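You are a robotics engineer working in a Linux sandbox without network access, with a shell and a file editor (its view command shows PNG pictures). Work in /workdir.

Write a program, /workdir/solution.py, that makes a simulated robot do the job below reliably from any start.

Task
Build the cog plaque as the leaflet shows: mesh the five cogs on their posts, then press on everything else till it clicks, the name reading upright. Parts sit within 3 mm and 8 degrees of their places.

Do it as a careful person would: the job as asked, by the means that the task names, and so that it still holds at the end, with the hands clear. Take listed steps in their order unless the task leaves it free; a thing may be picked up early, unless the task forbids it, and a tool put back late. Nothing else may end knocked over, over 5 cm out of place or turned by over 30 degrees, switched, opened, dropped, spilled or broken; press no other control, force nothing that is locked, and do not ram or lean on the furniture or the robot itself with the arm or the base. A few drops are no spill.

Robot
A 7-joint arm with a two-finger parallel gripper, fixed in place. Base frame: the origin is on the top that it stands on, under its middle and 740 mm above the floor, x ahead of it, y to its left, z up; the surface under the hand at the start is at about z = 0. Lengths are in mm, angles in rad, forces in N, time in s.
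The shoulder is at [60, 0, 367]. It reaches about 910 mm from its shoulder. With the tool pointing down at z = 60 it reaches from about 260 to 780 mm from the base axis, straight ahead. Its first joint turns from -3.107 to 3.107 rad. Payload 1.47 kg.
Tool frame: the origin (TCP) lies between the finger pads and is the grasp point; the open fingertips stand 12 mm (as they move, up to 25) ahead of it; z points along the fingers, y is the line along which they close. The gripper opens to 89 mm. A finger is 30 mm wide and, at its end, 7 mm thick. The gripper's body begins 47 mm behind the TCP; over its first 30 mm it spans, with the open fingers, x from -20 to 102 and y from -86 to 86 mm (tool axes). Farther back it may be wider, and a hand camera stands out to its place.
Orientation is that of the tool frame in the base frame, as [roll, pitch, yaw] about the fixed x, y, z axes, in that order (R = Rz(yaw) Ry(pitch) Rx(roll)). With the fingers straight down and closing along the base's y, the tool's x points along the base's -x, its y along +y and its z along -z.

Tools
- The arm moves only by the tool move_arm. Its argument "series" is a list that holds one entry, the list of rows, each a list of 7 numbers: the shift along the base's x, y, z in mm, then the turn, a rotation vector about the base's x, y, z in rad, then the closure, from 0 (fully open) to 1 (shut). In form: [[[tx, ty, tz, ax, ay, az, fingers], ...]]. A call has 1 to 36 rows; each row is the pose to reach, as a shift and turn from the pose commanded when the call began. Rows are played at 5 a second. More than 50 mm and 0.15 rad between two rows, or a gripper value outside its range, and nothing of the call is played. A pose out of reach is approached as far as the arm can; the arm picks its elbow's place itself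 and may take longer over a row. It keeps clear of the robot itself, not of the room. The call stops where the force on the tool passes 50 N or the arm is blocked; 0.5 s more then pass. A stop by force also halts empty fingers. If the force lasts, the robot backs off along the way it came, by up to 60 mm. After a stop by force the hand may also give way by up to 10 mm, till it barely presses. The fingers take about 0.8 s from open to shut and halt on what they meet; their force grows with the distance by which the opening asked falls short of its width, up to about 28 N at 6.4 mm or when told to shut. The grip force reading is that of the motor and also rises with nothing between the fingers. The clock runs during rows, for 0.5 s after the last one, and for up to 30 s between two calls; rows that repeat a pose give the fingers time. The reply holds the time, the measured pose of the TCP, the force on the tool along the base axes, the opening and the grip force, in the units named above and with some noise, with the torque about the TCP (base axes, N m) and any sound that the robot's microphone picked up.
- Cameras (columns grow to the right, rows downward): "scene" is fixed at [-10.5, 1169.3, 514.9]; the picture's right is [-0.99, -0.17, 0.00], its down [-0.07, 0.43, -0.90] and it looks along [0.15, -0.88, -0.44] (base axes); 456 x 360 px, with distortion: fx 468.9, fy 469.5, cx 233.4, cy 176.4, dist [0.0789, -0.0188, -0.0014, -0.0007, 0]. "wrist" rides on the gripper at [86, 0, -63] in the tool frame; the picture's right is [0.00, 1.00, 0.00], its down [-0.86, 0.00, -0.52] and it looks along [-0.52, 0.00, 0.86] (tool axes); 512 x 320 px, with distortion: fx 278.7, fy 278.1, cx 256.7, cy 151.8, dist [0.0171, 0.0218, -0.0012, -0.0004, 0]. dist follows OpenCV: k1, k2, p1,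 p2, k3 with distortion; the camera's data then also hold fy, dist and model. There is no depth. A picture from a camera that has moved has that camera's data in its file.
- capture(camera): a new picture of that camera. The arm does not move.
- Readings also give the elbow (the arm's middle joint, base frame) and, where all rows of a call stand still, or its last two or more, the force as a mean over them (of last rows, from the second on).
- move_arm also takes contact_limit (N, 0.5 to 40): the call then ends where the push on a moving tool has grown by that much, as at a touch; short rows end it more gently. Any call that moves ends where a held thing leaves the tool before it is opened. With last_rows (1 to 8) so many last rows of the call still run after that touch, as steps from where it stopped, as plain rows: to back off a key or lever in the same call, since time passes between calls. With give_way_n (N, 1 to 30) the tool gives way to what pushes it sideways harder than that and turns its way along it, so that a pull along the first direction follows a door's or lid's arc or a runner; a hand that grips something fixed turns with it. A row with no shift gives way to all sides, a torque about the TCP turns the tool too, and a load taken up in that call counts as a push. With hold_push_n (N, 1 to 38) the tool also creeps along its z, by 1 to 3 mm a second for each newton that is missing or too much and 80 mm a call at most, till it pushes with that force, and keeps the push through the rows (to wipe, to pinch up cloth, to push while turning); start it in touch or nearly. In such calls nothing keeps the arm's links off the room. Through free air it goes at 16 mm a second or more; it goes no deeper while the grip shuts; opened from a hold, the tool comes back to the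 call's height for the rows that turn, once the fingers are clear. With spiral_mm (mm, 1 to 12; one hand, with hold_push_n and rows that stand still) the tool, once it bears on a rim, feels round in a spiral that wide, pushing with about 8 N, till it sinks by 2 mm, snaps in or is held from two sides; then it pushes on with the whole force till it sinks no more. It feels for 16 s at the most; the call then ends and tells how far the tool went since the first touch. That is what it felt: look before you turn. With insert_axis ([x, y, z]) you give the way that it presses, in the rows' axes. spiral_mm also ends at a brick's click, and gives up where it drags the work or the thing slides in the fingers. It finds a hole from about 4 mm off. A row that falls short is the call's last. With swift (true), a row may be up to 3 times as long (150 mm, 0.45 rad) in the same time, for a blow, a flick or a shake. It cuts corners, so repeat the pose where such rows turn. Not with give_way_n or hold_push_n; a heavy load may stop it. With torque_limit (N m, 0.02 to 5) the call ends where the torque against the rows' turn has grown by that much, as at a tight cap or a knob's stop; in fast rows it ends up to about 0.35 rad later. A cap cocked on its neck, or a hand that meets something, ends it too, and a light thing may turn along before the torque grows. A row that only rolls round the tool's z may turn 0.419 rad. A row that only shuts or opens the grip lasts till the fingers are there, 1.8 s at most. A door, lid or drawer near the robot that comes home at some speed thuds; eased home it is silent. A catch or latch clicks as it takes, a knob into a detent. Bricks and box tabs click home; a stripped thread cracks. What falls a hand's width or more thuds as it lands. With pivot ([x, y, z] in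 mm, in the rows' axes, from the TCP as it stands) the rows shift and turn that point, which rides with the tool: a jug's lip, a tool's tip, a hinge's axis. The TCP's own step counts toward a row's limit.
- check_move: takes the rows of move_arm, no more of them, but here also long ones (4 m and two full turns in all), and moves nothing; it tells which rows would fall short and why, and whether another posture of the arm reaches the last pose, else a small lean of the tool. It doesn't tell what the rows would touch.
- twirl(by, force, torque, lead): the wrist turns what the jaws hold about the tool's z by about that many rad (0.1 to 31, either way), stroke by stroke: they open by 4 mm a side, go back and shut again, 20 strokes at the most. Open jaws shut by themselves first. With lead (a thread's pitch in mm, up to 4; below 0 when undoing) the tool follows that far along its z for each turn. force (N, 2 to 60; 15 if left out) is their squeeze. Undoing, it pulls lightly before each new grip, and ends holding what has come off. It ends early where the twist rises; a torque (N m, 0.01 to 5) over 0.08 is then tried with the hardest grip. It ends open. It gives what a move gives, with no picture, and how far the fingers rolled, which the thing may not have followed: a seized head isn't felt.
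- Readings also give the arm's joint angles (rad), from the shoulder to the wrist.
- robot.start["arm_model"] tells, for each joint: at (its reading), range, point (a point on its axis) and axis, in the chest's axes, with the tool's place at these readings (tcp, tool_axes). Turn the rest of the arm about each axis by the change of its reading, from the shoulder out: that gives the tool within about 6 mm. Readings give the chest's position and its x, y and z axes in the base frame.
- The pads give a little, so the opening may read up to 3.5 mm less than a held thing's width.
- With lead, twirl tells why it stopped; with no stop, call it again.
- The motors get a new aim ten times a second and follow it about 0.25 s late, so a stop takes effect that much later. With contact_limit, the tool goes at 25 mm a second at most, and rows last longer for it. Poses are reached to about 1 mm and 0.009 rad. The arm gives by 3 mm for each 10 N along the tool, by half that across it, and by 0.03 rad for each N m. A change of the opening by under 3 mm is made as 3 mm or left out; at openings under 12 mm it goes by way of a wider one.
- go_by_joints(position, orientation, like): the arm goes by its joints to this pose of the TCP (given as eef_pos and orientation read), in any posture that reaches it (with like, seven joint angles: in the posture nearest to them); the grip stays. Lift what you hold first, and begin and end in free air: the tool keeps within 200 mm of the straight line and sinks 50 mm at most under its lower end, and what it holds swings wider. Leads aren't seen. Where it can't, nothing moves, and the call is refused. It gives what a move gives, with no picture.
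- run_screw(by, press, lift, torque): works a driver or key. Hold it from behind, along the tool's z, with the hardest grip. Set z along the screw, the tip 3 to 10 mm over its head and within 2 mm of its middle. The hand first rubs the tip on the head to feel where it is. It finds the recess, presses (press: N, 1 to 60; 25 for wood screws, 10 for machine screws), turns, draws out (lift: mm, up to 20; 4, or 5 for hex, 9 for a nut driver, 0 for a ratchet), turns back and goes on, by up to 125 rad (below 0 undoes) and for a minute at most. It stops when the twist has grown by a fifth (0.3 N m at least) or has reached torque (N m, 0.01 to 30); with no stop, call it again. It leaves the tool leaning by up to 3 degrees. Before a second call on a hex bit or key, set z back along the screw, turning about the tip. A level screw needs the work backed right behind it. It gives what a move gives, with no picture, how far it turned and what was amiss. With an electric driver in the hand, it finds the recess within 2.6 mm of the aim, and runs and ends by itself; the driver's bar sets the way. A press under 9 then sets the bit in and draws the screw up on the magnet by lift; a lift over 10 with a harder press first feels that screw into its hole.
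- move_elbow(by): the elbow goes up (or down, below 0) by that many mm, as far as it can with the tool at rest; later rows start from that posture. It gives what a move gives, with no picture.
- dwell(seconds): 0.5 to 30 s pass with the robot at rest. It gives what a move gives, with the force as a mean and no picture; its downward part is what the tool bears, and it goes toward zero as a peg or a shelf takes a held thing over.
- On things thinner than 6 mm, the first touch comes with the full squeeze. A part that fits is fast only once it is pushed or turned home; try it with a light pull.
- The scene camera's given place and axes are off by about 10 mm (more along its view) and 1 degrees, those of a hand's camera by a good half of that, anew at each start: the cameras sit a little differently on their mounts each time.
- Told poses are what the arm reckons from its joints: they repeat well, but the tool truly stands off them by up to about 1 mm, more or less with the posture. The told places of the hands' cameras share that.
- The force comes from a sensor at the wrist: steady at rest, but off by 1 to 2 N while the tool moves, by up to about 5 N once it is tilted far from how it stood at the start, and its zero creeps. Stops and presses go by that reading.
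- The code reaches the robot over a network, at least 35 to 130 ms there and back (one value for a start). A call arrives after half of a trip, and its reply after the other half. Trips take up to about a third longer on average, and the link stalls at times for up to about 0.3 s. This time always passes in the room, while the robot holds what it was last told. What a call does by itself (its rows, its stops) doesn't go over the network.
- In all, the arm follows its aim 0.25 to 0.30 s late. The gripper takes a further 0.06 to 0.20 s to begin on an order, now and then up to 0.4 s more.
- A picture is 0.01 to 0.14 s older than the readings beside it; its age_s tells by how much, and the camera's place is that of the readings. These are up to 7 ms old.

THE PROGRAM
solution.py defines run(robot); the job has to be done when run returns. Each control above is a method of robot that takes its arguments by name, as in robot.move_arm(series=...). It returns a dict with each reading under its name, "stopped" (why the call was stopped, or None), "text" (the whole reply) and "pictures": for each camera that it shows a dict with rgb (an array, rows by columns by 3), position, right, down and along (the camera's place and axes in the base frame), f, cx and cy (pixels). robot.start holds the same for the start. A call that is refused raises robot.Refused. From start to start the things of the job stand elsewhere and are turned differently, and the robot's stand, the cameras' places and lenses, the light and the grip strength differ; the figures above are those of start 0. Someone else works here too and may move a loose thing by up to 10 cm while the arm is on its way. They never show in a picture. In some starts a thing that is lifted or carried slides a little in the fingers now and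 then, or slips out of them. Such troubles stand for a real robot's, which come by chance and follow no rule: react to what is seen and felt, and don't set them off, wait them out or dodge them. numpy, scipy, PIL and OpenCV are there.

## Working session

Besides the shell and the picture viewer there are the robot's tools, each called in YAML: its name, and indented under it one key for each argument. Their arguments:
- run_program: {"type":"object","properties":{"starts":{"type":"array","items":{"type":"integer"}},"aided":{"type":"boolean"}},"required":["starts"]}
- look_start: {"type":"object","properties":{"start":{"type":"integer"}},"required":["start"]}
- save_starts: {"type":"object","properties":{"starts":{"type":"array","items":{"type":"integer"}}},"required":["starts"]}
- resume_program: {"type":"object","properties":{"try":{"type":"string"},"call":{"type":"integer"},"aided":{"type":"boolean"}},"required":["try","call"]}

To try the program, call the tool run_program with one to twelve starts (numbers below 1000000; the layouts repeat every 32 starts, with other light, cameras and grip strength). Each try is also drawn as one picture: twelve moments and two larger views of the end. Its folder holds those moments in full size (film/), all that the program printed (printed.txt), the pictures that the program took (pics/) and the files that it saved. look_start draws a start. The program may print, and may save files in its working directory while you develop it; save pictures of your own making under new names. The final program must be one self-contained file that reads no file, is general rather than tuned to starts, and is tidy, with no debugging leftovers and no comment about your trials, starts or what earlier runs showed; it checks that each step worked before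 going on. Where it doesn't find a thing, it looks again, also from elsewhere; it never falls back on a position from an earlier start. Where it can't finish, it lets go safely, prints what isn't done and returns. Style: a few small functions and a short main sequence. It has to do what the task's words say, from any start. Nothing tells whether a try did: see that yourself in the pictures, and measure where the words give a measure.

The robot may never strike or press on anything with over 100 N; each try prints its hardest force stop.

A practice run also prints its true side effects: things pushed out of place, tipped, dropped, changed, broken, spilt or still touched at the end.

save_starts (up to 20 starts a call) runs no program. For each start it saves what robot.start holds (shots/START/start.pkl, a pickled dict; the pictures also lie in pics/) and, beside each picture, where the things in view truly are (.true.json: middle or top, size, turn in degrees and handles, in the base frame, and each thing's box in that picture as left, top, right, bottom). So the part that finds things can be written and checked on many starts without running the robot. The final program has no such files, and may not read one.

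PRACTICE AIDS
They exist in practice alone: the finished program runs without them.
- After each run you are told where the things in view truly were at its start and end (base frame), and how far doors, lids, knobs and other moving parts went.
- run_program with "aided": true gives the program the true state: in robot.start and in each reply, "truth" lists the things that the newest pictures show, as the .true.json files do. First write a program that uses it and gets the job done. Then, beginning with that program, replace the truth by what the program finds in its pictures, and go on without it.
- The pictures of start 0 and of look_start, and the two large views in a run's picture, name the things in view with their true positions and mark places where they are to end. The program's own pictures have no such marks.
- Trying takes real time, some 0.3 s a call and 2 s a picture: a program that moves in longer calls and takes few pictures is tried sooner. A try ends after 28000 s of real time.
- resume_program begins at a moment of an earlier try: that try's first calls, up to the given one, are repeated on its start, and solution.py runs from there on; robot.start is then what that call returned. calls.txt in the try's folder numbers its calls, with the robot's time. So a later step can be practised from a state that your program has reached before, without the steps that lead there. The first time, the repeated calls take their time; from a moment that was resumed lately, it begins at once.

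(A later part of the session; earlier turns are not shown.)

View /workdir/pics/fin.png

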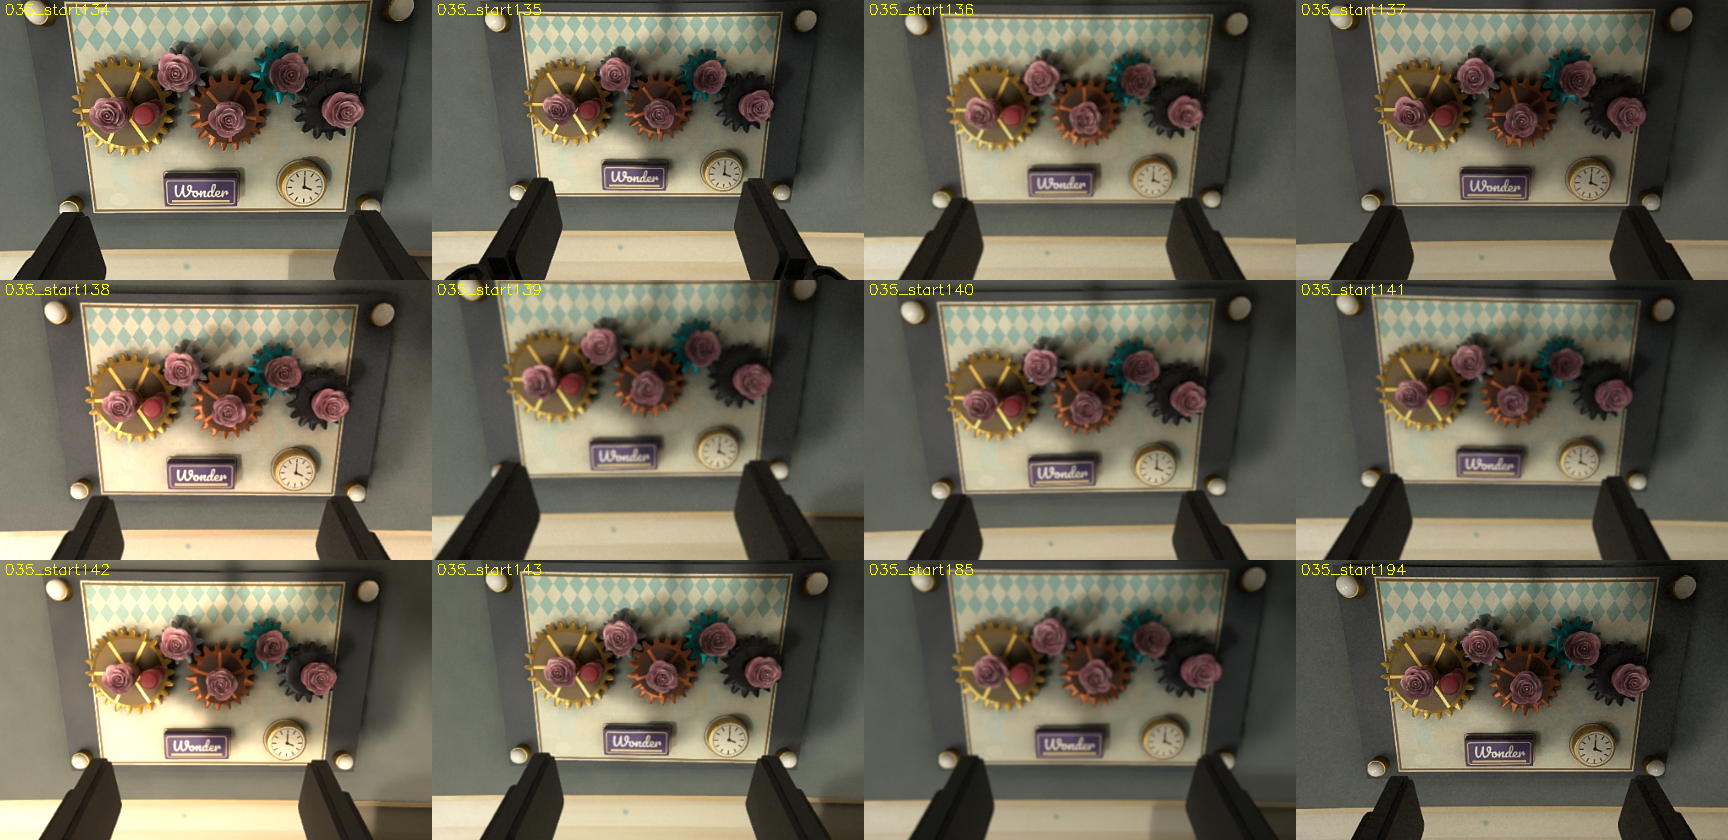

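View /workdir/runs/036_start157/film.png

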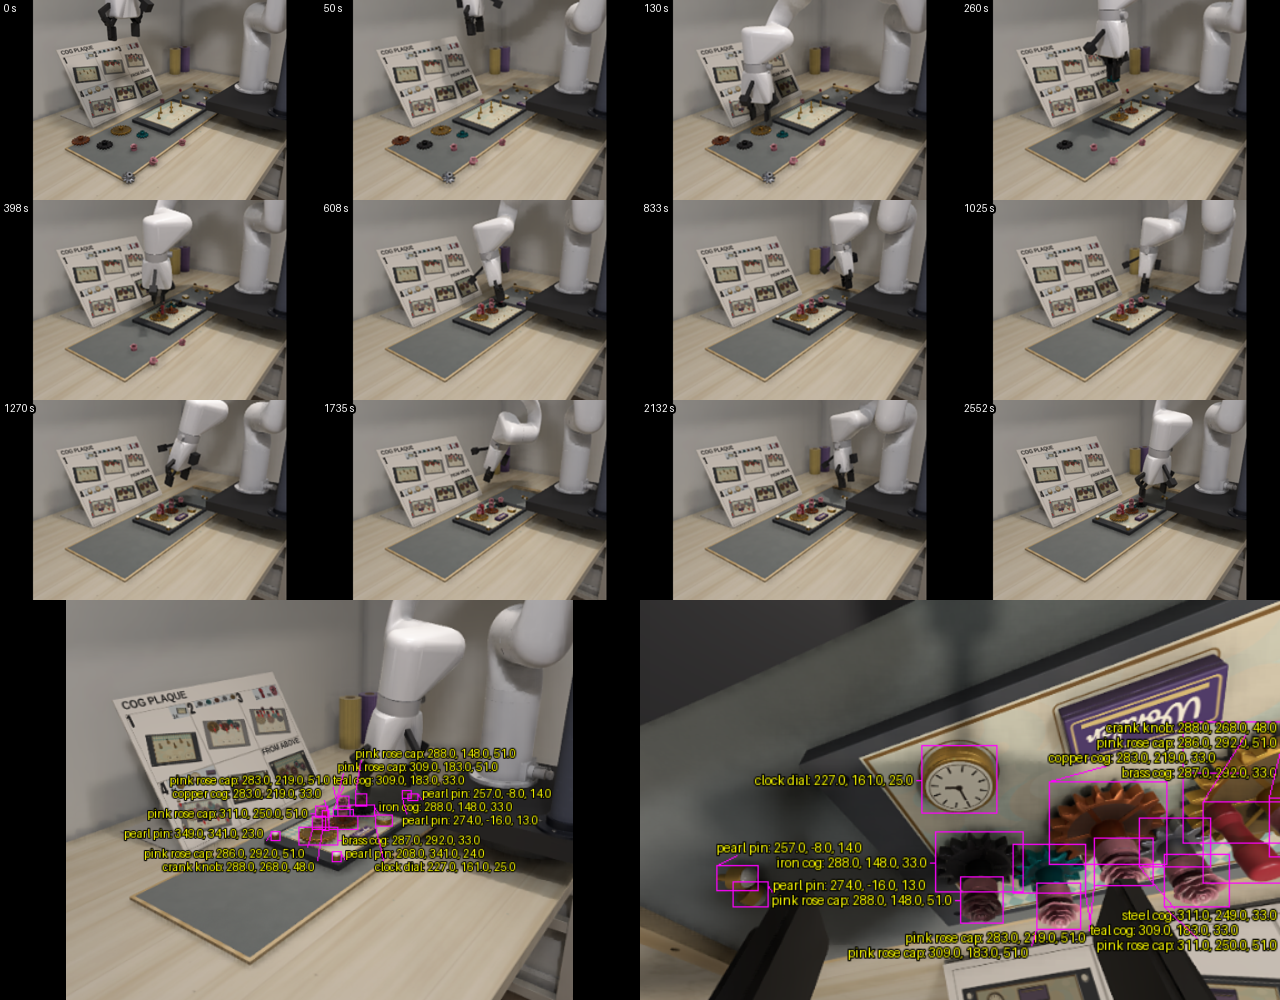

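```bash
cd /workdir && head -20 runs/036_start157/printed.txt; ls runs/036_start157; ls runs/036_start157/pics | wc -l; sed -n 620,1150p solution.py
```

```text
Trying again: the fingers did not get round the pearl pin.
Trying again: the fingers did not get round the pearl pin.
Trying again: the fingers did not get round the pearl pin.
Trying again: the fingers did not get round the pearl pin.
Trying again: the fingers did not get round the pearl pin.
Trying again: the fingers did not get round the pearl pin.
The pearl pin is left for later.
Trying again: the fingers did not get round the pearl pin.
Trying again: the fingers did not get round the pearl pin.
Trying again: the fingers did not get round the pearl pin.
Trying again: the fingers did not get round the pearl pin.
Trying again: the fingers did not get round the pearl pin.
Trying again: the fingers did not get round the pearl pin.
The pearl pin is left for later.
Trying again: the fingers did not get round the pearl pin.
Trying again: the fingers did not get round the pearl pin.
Trying again: the fingers did not get round the pearl pin.
Trying again: the fingers did not get round the pearl pin.
Trying again: the fingers did not get round the pearl pin.
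Trying again: the fingers did not get round the pearl pin.
calls.txt
film
film.png
pics
printed.txt
solution.py
620
        T = pose(T[:3, 3] + move[:3], move[3:]) @ pose(-T[:3, 3]) @ T
    return T @ inv(centre)


def ground(points, blocks):
    """The height of what lies under some points."""
    heights = np.full(len(points), -100.0)
    for block in blocks:
        level = np.c_[points[:, :2], np.full(len(points), block.pose[2, 3])]
        heights = np.maximum(heights, np.where(block.distance(level) < 0, block.pose[2, 3] + block.half[2], -100))
    return heights


def laid(kind, T, floor):
    """A pose, lowered onto the floor under its middle. A pin can only stand upright in a hole."""
    level = ground(apply(T, [kind.shape.middle]), floor)[0] - PIN_SHANK * (kind is PIN and T[2, 2] > 0.9)
    return shifted(T, Z * (level - apply(T, kind.shape.points)[:, 2].min()))


def resting(kind, at, yaw, tilt, floor):
    """A part's pose when it lies this way on the floor, with its middle over a place."""
    return laid(kind, pose([at[0], at[1], 0], Z * yaw) @ pose(turn=Y * tilt) @ pose(-kind.shape.middle), floor)


def leanings(kind, T, floor):
    """Other poses, near a level one, in which a part may lie on or across an edge of the floor."""
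    middle = apply(T, kind.shape.middle)
    points = apply(T, kind.shape.skin) - middle
    levels = ground(middle + 1.3 * points, floor)
    if np.ptp(levels) < 1:
        return []
    downhill = unit((levels.mean() - levels) @ points * [1, 1, 0])
    turns = np.array([pose(turn=np.cross(Z, downhill) * angle) for angle in rad(np.arange(0, 38, 2))])
    turned, found = points @ turns[:, :3, :3].swapaxes(1, 2), [T]
    for at in (middle - 2.5 * downhill, middle + 2.5 * downhill):
        heights = (ground((at + turned).reshape(-1, 3), floor).reshape(len(turns), -1) - turned[..., 2]).max(1)
        for k in np.flatnonzero(heights[:-1] == ndimage.minimum_filter1d(heights, 7)[:-1])[:2]:
            option = pose([at[0], at[1], heights[k]]) @ turns[k] @ pose(-middle) @ T
            if all(abs(option[2, 3] - other[2, 3]) > 2 or np.linalg.norm(option[:3, 2] - other[:3, 2]) > 0.1 for other in found):
                found.append(option)
    return found[1:]


def slid(T, kind, shot, spot):
    """A part's pose, moved sideways onto the line from the camera to a spot."""
    middle, ray = apply(T, kind.shape.middle), spot - shot.eye
    return shifted(T, shot.eye + ray * (middle[2] - shot.eye[2]) / ray[2] - middle)


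def recognise(kind, shots, spot, floor, hints=()):
    """The best score and pose for a part that the first of some pictures shows at a spot, or that is near a hinted pose."""
    guesses = list(hints)
    for tilt in rad(kind.rests):
        period = np.pi if kind is NAME else 2 * np.pi / max(kind.teeth, 1)
        turns = 4 if kind.teeth else 8 if kind is NAME else 12 if 0.1 < tilt < 3 else 1
        long_way = 11 * X if kind is NAME else 11 * Z if kind is KNOB and tilt else None
        for yaw in np.arange(turns) * period / turns:
            T = slid(resting(kind, spot, yaw, tilt, floor), kind, shots[0], spot)
            guesses += [T] + ([] if long_way is None else [T @ pose(long_way), T @ pose(-long_way)])
            guesses += [] if tilt or kind is PIN else [slid(other, kind, shots[0], spot) for other in leanings(kind, T, floor)]
    fits = [refine(kind, shots, guess, [8, 8, 2.5, 0.12, 0.12, 0.4]) for guess in guesses]
    T = max(fits, key=lambda T: agreement(kind, shots, T) - 0.3 * min(0.22, *abs(rad(kind.rests) - tilt_of(T))))
    return agreement(kind, shots, T), T


def sightings(shot, plane, half, kind, step=1.5):
    """Spots on a plane at which a picture may show a part of a kind: by its colour, its teeth or its round rim."""
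    rgb, valid = shot.flatten(plane, half, step)
    radius, maps = kind.shape.radii.max(), []
    if kind is not DIAL:
        tint = (likeness(rgb, kind.colour) * valid).astype(np.float32)
        faint = {GREY: 0.06, PURPLE: 0.04}.get(kind.colour, 0.1)
        maps.append((blur(tint, 0.5 * radius / step) - blur(tint, 1.5 * radius / step), faint))
    if kind.teeth or kind is DIAL:
        grey = np.sqrt(blur(rgb.mean(2), 0.6) + 6)
        slope = cv2.Sobel(grey, cv2.CV_32F, 1, 0) + 1j * cv2.Sobel(grey, cv2.CV_32F, 0, 1)
        grain = slope ** 2 / (abs(slope) ** 2 + 6) * valid
        cells = np.arange(-28, 29) * step
        around = cells + 1j * cells[:, None]
        ring = np.exp(-0.5 * ((abs(around) - radius + (3 if kind.teeth else 1)) / 1.8) ** 2)
        ring = ring / ring.sum() * np.exp(2j * np.angle(around)) * (-1 if kind.teeth else 1)
        maps.append((sum(cv2.filter2D(part(grain).astype(np.float32), -1, part(ring)) for part in (np.real, np.imag)), 0.13))
    for score, least in maps:
        rows, columns = np.nonzero((score == ndimage.maximum_filter(score, int(2 * radius / step))) & (score > least) & valid)
        for k in np.argsort(-score[rows, columns])[:kind.count + 3]:
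            yield apply(plane, [*((np.array([columns[k], rows[k]]) - np.array(score.shape[::-1]) // 2) * step), 0])


# ---------------------------------------------------------------- the arm

FULL_GAP = 88.7
CAMERA = pose([86, 0, -63], Y * -0.544) @ pose(turn=Z * np.pi / 2)


def tip_reach(gap):
    """How far the fingertips stand ahead of the TCP."""
    return np.interp(gap, [0, 15, 24, 36, 53, 71, FULL_GAP], [24.8, 25.2, 25.0, 24.4, 22.4, 18.4, 12.2])


def lattice(xs, ys, zs, radius):
    points = np.stack(np.meshgrid(xs, ys, zs), -1).reshape(-1, 3)
    return np.c_[points, np.full(len(points), radius)]


def hand_balls(gap):
    """The hand as balls (x, y, z, radius) in the tool's frame."""
    tip, side = tip_reach(gap), np.array([-1, 1])
    inner = gap / 2
    return np.vstack([
        lattice(np.linspace(-14, 14, 7), np.outer([inner + 1, inner + 6], side).ravel(), [tip - 1], 1),
        lattice(np.linspace(-11.5, 11.5, 5), side * (inner + 3.5), tip - np.array([5, 11]), 3.5),
        lattice(np.linspace(-12.5, 12.5, 6), side * (inner + 12), [tip - 10], 2),
        lattice([-8, 0, 8], side * (inner + 7), tip - np.array([16, 24, 32, 39]), 7),
        lattice([-7, 7], side * (inner + 9), [tip - 46], 11),
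        lattice([-6, 6], side * (inner + 18), [tip - 60], 15),
        lattice([-6, 6], side * (inner + 27), [tip - 78], 17),
        lattice([-8, 8], [-36, -12, 12, 36], [-61], 16),
        lattice([-10, 10], [-28, 0, 28], [-88, -120], 28),
        lattice([-49], [-18, 0, 18], [-88, -106, -124], 9),
        lattice([48, 64, 78], [0], [0], 9) + np.array([[0, 0, -100, 0], [0, 0, -88, 0], [0, 0, -78, 0]]),
        lattice([90], [-5, 5], [-69], 23),
        lattice([0], [0], [-160, -200, -245], 50)])


def finger_hulls(T, gap):
    """The fingers as sets of corner points, each the hull of some cross-sections (width, from y, to y, z)."""
    tip, inner = tip_reach(gap), gap / 2
    pieces = [[(14, inner, inner + 7, tip + 0.3), (15.5, inner, inner + 7.5, tip - 4), (15.5, inner, inner + 7.5, tip - 38)],
              [(14, inner + 4, inner + 10, tip - 16), (14, inner + 4, inner + 15, tip - 40), (14, inner + 2, inner + 15, tip - 50)],
              [(14, inner + 4, inner + 15, tip - 40), (18, 6, 40 + inner / 3, -62)]]
    return [apply(T, [[x, side * y, z] for wide, *ys, z in piece for x in (-wide, wide) for y in ys])
            for side in (-1, 1) for piece in pieces]


class Chain:
    """The arm's kinematics."""

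    def __init__(self, start):
        model, chest = start["arm_model"], np.array(start["chest position"])
        self.rest = np.array(model["at"])
        self.limits = np.array(model["range"]).T + [[0.06], [-0.06]]
        self.points, self.axes = np.array(model["point"]) + chest, unit(np.array(model["axis"]))
        self.tool = pose(model["tcp"] + chest, Rotation.from_matrix(np.transpose(model["tool_axes"])).as_rotvec())
        self.cross = np.cross(np.eye(3), self.axes[:, None])

    def forward(self, joints):
        """For rows of joint angles: the tool's poses, and the joints' points and axes."""
        angles = (np.atleast_2d(joints) - self.rest)[..., None, None]
        turns = np.eye(3) + np.sin(angles) * self.cross + (1 - np.cos(angles)) * (self.cross @ self.cross)
        T = np.tile(np.eye(4), (len(angles), 1, 1))
        points, axes = np.empty((2, len(angles), 7, 3))
        for j in range(7):
            points[:, j] = T[:, :3, :3] @ self.points[j] + T[:, :3, 3]
            axes[:, j] = T[:, :3, :3] @ self.axes[j]
            T[:, :3, :3] = T[:, :3, :3] @ turns[:, j]
            T[:, :3, 3] = points[:, j] - T[:, :3, :3] @ self.points[j]
        return T @ self.tool, points, axes

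    def solve(self, target, seeds=None):
        """The elbow-up postures that reach a pose."""
        if seeds is None:
            out = target[:3, 3] - 200 * target[:3, 2] - self.points[0]
            if np.linalg.norm(out) > 740:
                return np.zeros((0, 7))
            seeds = [[np.arctan2(out[1], out[0]), 0.3, 0, 1.9, twist, bend, 0]
                     for twist, bend in ((0, 1), (1.4, 1), (-1.4, 1), (2.6, 0.7), (-2.6, 0.7), (0, -0.6), (2.6, -0.6), (-2.6, -0.6))]
        joints = np.array(seeds, float).reshape(-1, 7)
        for _ in range(30):
            T, points, axes = self.forward(joints)
            error = np.c_[(target[:3, 3] - T[:, :3, 3]) / 300, turn_of(target @ inv(T))]
            if abs(error).max() < 3e-4:
                break
            J = np.concatenate([np.cross(axes, T[:, None, :3, 3] - points) / 300, axes], 2)
            J[:, 2] = 0
            step = (J @ np.linalg.solve(J.transpose(0, 2, 1) @ J + 5e-4 * np.eye(6), error[..., None]))[..., 0]
            joints += step / np.maximum(1, abs(step[:, :6]).max(1) / 0.5)[:, None]
            joints[:, :6] = np.clip(joints[:, :6], *self.limits[:, :6])
        joints[:, 6] = wrap(joints[:, 6])
        return joints[(abs(error).max(1) < 2e-3) & (abs(joints[:, 6]) < self.limits[1, 6])]

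    def balls(self, joints):
        """For rows of joint angles: the forearm and the wrist as balls."""
        T, points, axes = self.forward(joints)
        wrist, ahead, across = points[:, 5], axes[:, 4], axes[:, 5]
        flange = T[:, :3, 3] - 245 * T[:, :3, 2]
        centres = ([wrist + across * k for k in (-35, 0, 35)] + [(wrist + flange) / 2]
                   + [wrist - ahead * k for k in (70, 140, 210, 280, 340)] + [points[:, 3]])
        radii = [52, 52, 52, 52, 62, 62, 58, 58, 62, 70]
        return np.concatenate([np.stack(centres, 1), np.broadcast_to(np.c_[radii], (len(T), len(radii), 1))], 2)


class Arm:
    """The robot's controls, with the latest readings."""

    def __init__(self, robot):
        self.robot, self.chain = robot, Chain(robot.start)
        self.mount, self.closure, self.clicks = np.eye(4), 0.0, 0
        self.read(robot.start)

    def read(self, reply):
        self.pose = pose(reply["eef_pos"], Rotation.from_euler("xyz", reply["orientation"]).as_rotvec())
        self.joints = np.array(reply["joint angles"])
        self.gap = reply["finger_gap"]
        self.force = np.array(reply.get("mean force", reply["contact_force"]))
        heard = " ".join(line for line in reply["text"].split("\n") if line.startswith("heard"))
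        self.clicks += ("snap" in heard or "click" in heard) - ("pop" in heard)
        return reply["stopped"]

    def play(self, poses, **options):
        """Go through some poses, five a second. Returns why the move was stopped, or None."""
        rows = [[*map(float, np.r_[T[:3, 3] - self.pose[:3, 3], turn_of(T @ inv(self.pose))]), self.closure] for T in poses]
        try:
            return self.read(self.robot.move_arm(series=[rows], **options))
        except self.robot.Refused as refusal:
            raise Trouble(f"a move was refused: {refusal}") from refusal

    def line(self, target, step=25, rest=0, **options):
        """Go straight to a pose."""
        at, turn = target[:3, 3], turn_of(target @ inv(self.pose))
        count = int(np.clip(np.ceil(max(np.linalg.norm(at - self.pose[:3, 3]) / step, np.linalg.norm(turn) / 0.13)), 1, 34))
        poses = [pose(place, turn * share) @ pose(turn=turn_of(self.pose))
                 for place, share in zip(np.linspace(self.pose[:3, 3], at, count + 1), np.linspace(0, 1, count + 1))]
        return self.play(poses[1:] + poses[-1:] * rest, **options)

    def swing(self, joints, target):
        """Go to a pose by the joints; where that is refused, take the same way in rows."""
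        angles = Rotation.from_matrix(target[:3, :3]).as_euler("xyz")
        try:
            return self.read(self.robot.go_by_joints(position=target[:3, 3].tolist(), orientation=angles.tolist(),
                                                     like=joints.tolist()))
        except self.robot.Refused:
            poses = self.chain.forward(np.linspace(self.joints, joints, 300))[0]
            steps = np.maximum(np.linalg.norm(np.diff(poses[:, :3, 3], axis=0), axis=1) / 30,
                               np.linalg.norm(turn_of(poses[1:] @ inv(poses[:-1])), axis=1) / 0.11)
            rows = [*poses[1:][np.diff(np.r_[0, np.cumsum(steps)] // 1) > 0], target]
            return next(filter(None, (self.play(rows[k:k + 20]) for k in range(0, len(rows), 20))), None)

    def fingers(self, gap):
        self.closure = float(np.clip(1 - gap / FULL_GAP, 0, 1))
        self.line(self.pose)

    def shot(self):
        """A picture from the hand at rest. The camera's place is taken from the tool's, so that the two agree."""
        self.read(self.robot.dwell(seconds=0.5))
        picture = self.robot.capture(camera="wrist")["pictures"]["wrist"]
        return Shot({**picture, "position": apply(self.pose, CAMERA[:3, 3])}, self.mount)


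# ---------------------------------------------------------------- moving about the workplace

YAWS = rad(np.arange(0, 360, 15))


class Cell:
    """The arm and what is known of the things around it."""

    def __init__(self, robot):
< truncated lines 285-288 >
...     # by (kind, place), with poses in the plaque's frame
        self.held = None        # with its pose in the tool's frame
        self.grip = None
        self.white = np.ones(3, np.float32)

    def lay_out(self, plaque):
        self.plaque, self.mat = plaque, shifted(plaque, -Z * PLAQUE_TOP)

    def screens(self):
        """The tall things that block the view."""
        if self.sheet is None:
            return STAND + [Block(sheet_pose(self.mat, 0, 150), np.add(SHEET_HALF, (100, 0)), -120, 0, margin=10)]
        return STAND + [Block(self.sheet, SHEET_HALF, -8, 0, margin=10), Block(self.sheet, (RIB_AT, SHEET_HALF[1]), -170, 0, margin=10)]

    def floor(self, rim=0.0):
        """The table; the mat, its rail and the plaque, each so much wider; the fitted cogs' discs and the leaflet's plate."""
        discs = [rod(part.pose, part.kind.slices[0][0] - 3, -COG_SEAT, 5) for part in self.placed() if part.kind.teeth]
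        plate = [] if self.sheet is None else [Block(self.sheet @ inv(sheet_pose(pose(), 0, -95)), PLATE_HALF, 0, MAT_TOP)]
        return [Block(self.mat, (2000, 2000), -100, 0), Block(self.mat, MAT_HALF, -10, MAT_TOP, rim),
                Block(self.mat @ pose(X * RAIL_AT), (13, 110), 0, RAIL_TOP, rim), Block(self.plaque, PLAQUE_HALF, -20, 0, rim),
                *discs, *plate]

    def walls(self):
        """The tall things and the bounds of the work space."""
        return self.screens() + [Block(self.mat @ pose(Y * 845), (2000, 500), 0, 2000, margin=25),
                                 Block(self.mat @ pose(Y * 680), (2000, 500), 480, 2000),
                                 Block(self.mat @ pose(X * 1130), (500, 2000), 0, 2000)]

    def placed(self, but=None):
        """The fitted parts, with poses in the base frame."""
        return [Part(part.kind, self.plaque @ part.pose) for part in self.fitted.values() if part is not but]

    def posts(self):
        blocks = [rod(self.plaque @ pose([*kind.post, 0]), radius, 0, high, 0.5)
                  for kind in COGS for radius, high in ((7, COG_SEAT), (3, POST_TOP))]
        return blocks + [rod(self.plaque @ pose([*at, 0]), 2, 0, 7) for at in PEGS]

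    def obstacles(self, but=None):
        fitted = [block for part in self.placed(but) for block in part.kind.blocks(part.pose, 0.7)]
        loose = [block for part in self.loose if part is not but for block in part.kind.blocks(part.pose, 2)]
        return self.floor(2.5) + self.walls() + self.posts() + fitted + loose

    def load(self):
        """The hand and what it holds, as balls."""
        balls = hand_balls(self.arm.gap)
        return balls if self.held is None else np.vstack([balls, carried(self.held.pose, self.held.kind.balls())])

    def posture(self, poses, blocks, spare=0):
        """Joint angles for the first of some nearby poses, from which the arm follows them all with room to spare."""
        chain = self.arm.chain
        options = chain.solve(poses[0])
        for joints in sorted(options, key=self.strain):
            track = [joints]
            for T in poses[1:]:
                track += list(chain.solve(T, track[-1]))
            if len(track) == len(poses) and abs(np.diff(track + track[-1:], axis=0)).max() < 1.0:
                if clearance(chain.balls(track), blocks).min() > spare and clearance(chain.balls(track)[:, :4], STAND).min() > 10:
                    return joints
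        return None

    def strain(self, joints):
        """How awkward a posture is, and how far off."""
        awkward = 4 * (joints[5] < 0) + 8 * max(0.25 - abs(joints[5]), 0) + max(abs(joints[4]) - 1.5, 0)
        return awkward + 0.3 * abs(joints - self.arm.joints).sum()

    def waypoints(self, start, goal):
        """Postures above the start, high over the mat, and above the goal."""
        chain = self.arm.chain

        def raised(joints):
            T = chain.forward(joints)[0][0]
            out, (right, ahead) = unit((T[:3, 3] - chain.points[0]) * [1, 1, 0]), self.mat[:3, :2].T
            steps = [Z * 50, Z * 120, Z * 200, Z * 60 - out * 50, Z * 120 - out * 80, Z * 120 + out * 80, Z * 200 + out * 100,
                     Z * 15 - ahead * 70, Z * 70 - ahead * 130, Z * 40 + ahead * 80, Z * 40 + right * 60, Z * 40 - right * 60]
            return [tuple(q) for step in steps for q in chain.solve(shifted(T, step), joints)]

        over = [(*q[:6], roll) for x in (-150, 150) for q in chain.solve(hand_pose(apply(self.mat, [x, -40, 230]), 0))[:1]
                for roll in np.linspace(start[6], goal[6], 3)]
        return raised(start), over, raised(goal)

    def route(self, goal):
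        """The quickest postures that lead to the goal with room all the way, but for what its two ends lack."""
        chain, blocks, load, start = self.arm.chain, self.obstacles(), self.load(), self.arm.joints
        things = [block for block in blocks if block is not COLUMN]
        wanted = np.c_[[22] * len(blocks) + [6] * len(things)]

        def room_along(track):
            poses = chain.forward(track)[0]
            return poses[:, :3, 3], np.vstack([rooms(carried(poses, load), blocks), rooms(chain.balls(track), things)])

        @cache
        def leeway(a, b):
            """The least share of the wanted room between two postures: beyond the very ends, and beyond what these lack."""
            places, room = room_along(np.linspace(a, b, int(abs(np.subtract(b, a)).max() / 0.04) + 3))
            away = np.linalg.norm(places[:, None] - ends, axis=2)
            return [np.where(room > (tight[:, None] + gain * away - 1.5).min(2), 1, room / wanted).min() for gain in (0.1, 0)]

        ends, tight = room_along([start, goal])
        if leeway(tuple(start), tuple(goal))[0] >= 1:
            return [goal]
        ways = [[tuple(start), *filter(None, stops), tuple(goal)]
                for stops in product(*([()] + some for some in self.waypoints(start, goal)))]
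        ways.sort(key=lambda way: (abs(np.diff(way, axis=0)).max(1) + 0.8).sum())
        for (measure, least), way in product(((0, 1), (0, 0.4), (1, 0.25)), ways):
            if all(leeway(a, b)[measure] >= least for a, b in zip(way, way[1:])):
                return np.array(way[1:])
        raise Trouble("there is no free way")

    def travel(self, target, goal):
        """Bring the hand to a pose, in the given posture."""
        arm, start = self.arm, self.arm.joints
        for stop in self.route(goal):
            for joints in np.linspace(start, stop, int(abs(stop - start)[:6].max() / 1.3) + 2)[1:]:
                stopped = arm.swing(joints, target if np.allclose(joints, goal) else arm.chain.forward(joints)[0][0])
                if stopped:
                    raise Trouble(f"the move was stopped: {stopped}")
            start = stop

    def photo(self, masked=True):
        """A picture from the hand, in balanced colours and with the fingers and the tall things marked as hidden."""
        shot = self.arm.shot()
        shot.rgb *= self.white
        hide(shot, finger_hulls(self.arm.pose, self.arm.gap))
        if masked:
            hide(shot, [block.skin() for block in self.screens()], 3)
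        return shot

    def look(self, point, distance, yaw=None, slant=0.0, aside=0.0, masked=True):
        """A picture of a point: from about this far, with the camera's side facing about this way, slant off the plumb."""
        yaw = yaw_of(self.arm.pose) if yaw is None else yaw
        wishes = sorted((abs(turn) + 2.5 * abs(lean - slant) + farther / 80, turn, lean, farther)
                        for turn in wrap(YAWS) for lean in slant + rad([0, 16, -14, 32]) for farther in (0, 50, -40)
                        if farther >= 0 or distance > 250)
        blocks, load = self.obstacles(), self.load()
        for _, turn, lean, farther in wishes:
            T = hand_pose((0, 0, 0), yaw + turn, 0.544 - lean)
            eye = apply(T @ CAMERA, [0, 0, 0])
            T = shifted(T, point - apply(T @ CAMERA, [aside, -0.08 * distance, distance + farther]))
            sight = np.c_[np.linspace(point + Z * 25, eye + T[:3, 3], 30), np.zeros(30)]
            if clearance(carried(T, load), blocks) < 15 or clearance(sight, self.screens()) < -3:
                continue
            joints = self.posture([T], blocks, 8)
            if joints is not None:
                try:
                    self.travel(T, joints)
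                except Trouble:
                    continue
                return self.photo(masked)
        raise Trouble("there is no place to look from")


# ---------------------------------------------------------------- finding things

SPOTS = [(-30, -170), (-250, -170), (-330, -30), (-260, 90), (40, 90), (250, 100), (400, 100), (380, -40), (220, -60)]
OTHER_SPOTS = [(0, 0), (-150, 130), (-380, 120), (-450, -120), (-300, -300), (-80, -280), (200, -150), (480, -100), (500, 150),
               (300, 260), (150, 130)]


def facing_away(plaque):
    """The plaque's outline fits both ways round; the robot stands on the reader's side."""
    return plaque @ pose(turn=Z * np.pi * (inv(plaque)[1, 3] > 0))


def get_bearings(cell):
    """Find the plaque, calibrate the hand's camera on it, and find the leaflet."""
    arm = cell.arm
    cell.lay_out(facing_away(find_plaque(Shot(arm.robot.start["pictures"]["scene"]), (150, 0, PLAQUE_TOP), 750, 5)[0]))
    arm.fingers(14)
    shot = cell.look(apply(cell.plaque, [0, -40, 0]), 350, yaw_of(cell.plaque) + np.pi / 2)
    plaque, score = find_plaque(shot, cell.plaque[:3, 3], 330, 2.5)
    if score < 0.5:
        raise Trouble("the plaque is not found")
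    cell.lay_out(facing_away(plaque))
    ahead = yaw_of(cell.plaque) + np.pi / 2
    arm.fingers(FULL_GAP)
    shots = [cell.look(plaque[:3, 3], distance, ahead + rad(turn), rad(slant), aside)
             for distance, turn, slant, aside in ((230, 0, 0, 75), (230, 0, 0, -75), (200, 0, 31, 0),
                                                  (220, 90, 25, 0), (220, -90, 25, 0), (210, -160, 31, 0))]
    arm.mount, plaque = calibrate(shots, cell.plaque)
    cell.lay_out(plaque)
    paper = np.vstack([shot.flatten(plaque @ pose([-70, -45, 0]), (18, 20), 2)[0].reshape(-1, 3) for shot in shots])
    cell.white = (PAPER / np.median(paper / paper[:, 1:2], axis=0)).astype(np.float32)
    for x, turn in ((0, -160), (60, -120), (-60, 0)):
        shot = cell.look(apply(cell.mat, [x, 145, 20]), 400, ahead + rad(turn), rad(25), masked=False)
        sheet, score = find_sheet(shot, cell.mat)
        if score > 0.62:
            cell.sheet = sheet
            break


def search(cell, shot, kind, around, half):
    """The parts of a kind that a picture shows near a point, other than the known ones, as (score, part)."""
    shot = copy(shot)
    shot.hidden = shot.hidden.copy()
    alike = [block for part in cell.placed() if part.kind.colour == kind.colour for block in part.kind.blocks(part.pose)]
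    hide(shot, [block.skin() for block in alike + cell.posts()], 2)
    others, found = [part for part in cell.loose if part.kind is not kind], []
    for spot in sightings(shot, pose([around[0], around[1], cell.mat[2, 3] + 13]), (half, half), kind):
        if not any(part.covers(spot, 2) for part in others):
            score, T = recognise(kind, [shot], spot, cell.floor())
            part = Part(kind, T)
            if score > 0.75 * kind.least and not any(other.covers(part.middle, 4) for other in others + cell.placed()):
                found.append((score, part))
    return found


def take_in(cell, shots):
    """Add the best sightings in some pictures to the loose parts, for each kind of which too few are known."""
    for kind in KINDS:
        def lacking():
            return sum(part.kind is kind for part in [*cell.loose, *cell.fitted.values()]) < kind.count

        found = []
        for shot in shots if lacking() else []:
            ahead = shot.pose[:3, 2]
            found += search(cell, shot, kind, shot.eye - ahead * shot.eye[2] / ahead[2], 300)
        for _, part in sorted(found, key=lambda both: -both[0]):
            if lacking() and not any(other.kind is kind and other.covers(part.middle, 6) for other in cell.loose):
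                cell.loose.append(part)


def survey(cell, spots=SPOTS, yaw=None):
    """Look over some spots of the mat's frame for the loose parts."""
    cell.arm.fingers(14)
    shots = []
    for x, y in spots:
        with suppress(Trouble):
            shots.append(cell.look(apply(cell.mat, [x, y, 10]), 320, yaw))
    take_in(cell, shots)


def face(shots, T, points):
    """The brightness that some pictures show at points of a part: one array for each picture, NaN where hidden."""
    pixels = [shot.project(apply(T, points)) for shot in shots]
    return np.array([np.where(shot.sees(at), np.log(sample(shot.rgb, at).mean(2) + 10), np.nan) for shot, at in zip(shots, pixels)])


def rays(angles, radii, height, aside=0.0):
    return heading(angles)[:, None] * radii[:, None] + heading(angles + np.pi / 2)[:, None] * aside + Z * height


def long_hand(shots, T):
    """The turn about the dial's axis that brings its y along the long hand: at an hour mark, 113 degrees before the short one."""
    angles = rad(np.arange(360))
    hands, marks = (np.nanmean(face(shots, T, rays(angles, np.arange(low, high, 0.5), 10)), axis=(0, 2))
                    for low, high in ((4, 8.6), (11, 13.1)))
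    hands, marks = (np.nan_to_num(np.nanmedian(light) - light) for light in (hands, marks))
    hands, marks = (dark - ndimage.median_filter(dark, 61, mode="wrap") for dark in (hands, marks))
    hands = ndimage.gaussian_filter1d(hands, 5, mode="wrap")
    hand = angles[np.argmax(np.minimum(hands, np.roll(hands, 113)))]
    return hand + wrap(np.angle(marks @ np.exp(12j * angles)) / 12 - hand, np.pi / 6) - np.pi / 2


def underline(shots, T):
    """The turn about the name plate's axis that brings the even, bright bar under the name."""
    lines = np.stack(np.broadcast_arrays(np.linspace(-19, 19, 39), np.array([-7, 7.0])[:, None], 10.0), -1)
    below, above = np.nanmean(np.nanpercentile(face(shots, T, lines), 30, axis=2), axis=0)
    return np.pi * (above > below)


def crank_peg(shots, T):
    """The turn about the brass cog's axis that brings its x to the peg: on a spoke in line with a tooth, and uneven along it."""
    angles, radii = np.arange(BRASS.teeth) * 2 * np.pi / BRASS.teeth, np.arange(17, 26.6, 0.5)
    spokes = (angles[:11, None] + np.arange(6) * np.pi / 3).ravel()
    on, left, right = (face(shots, T, rays(spokes, np.arange(13, 21.0), 5.5, aside)) for aside in (0, 3, -3))
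    ridge = np.nanmean((on - np.maximum(left, right)).reshape(len(shots), 11, -1), axis=(0, 2))
    pair = np.argmax(np.nan_to_num(ridge, nan=-1)) + np.array([0, 11])
    along = np.concatenate([face(shots, T, rays(angles[pair], radii, 6, aside)) for aside in (-1.5, 0, 1.5)])
    uneven = np.nanmean(abs(np.diff(along[..., ::2], 2, axis=2)), axis=(0, 2))
    return angles[pair[np.argmax(np.nan_to_num(uneven))]]
```

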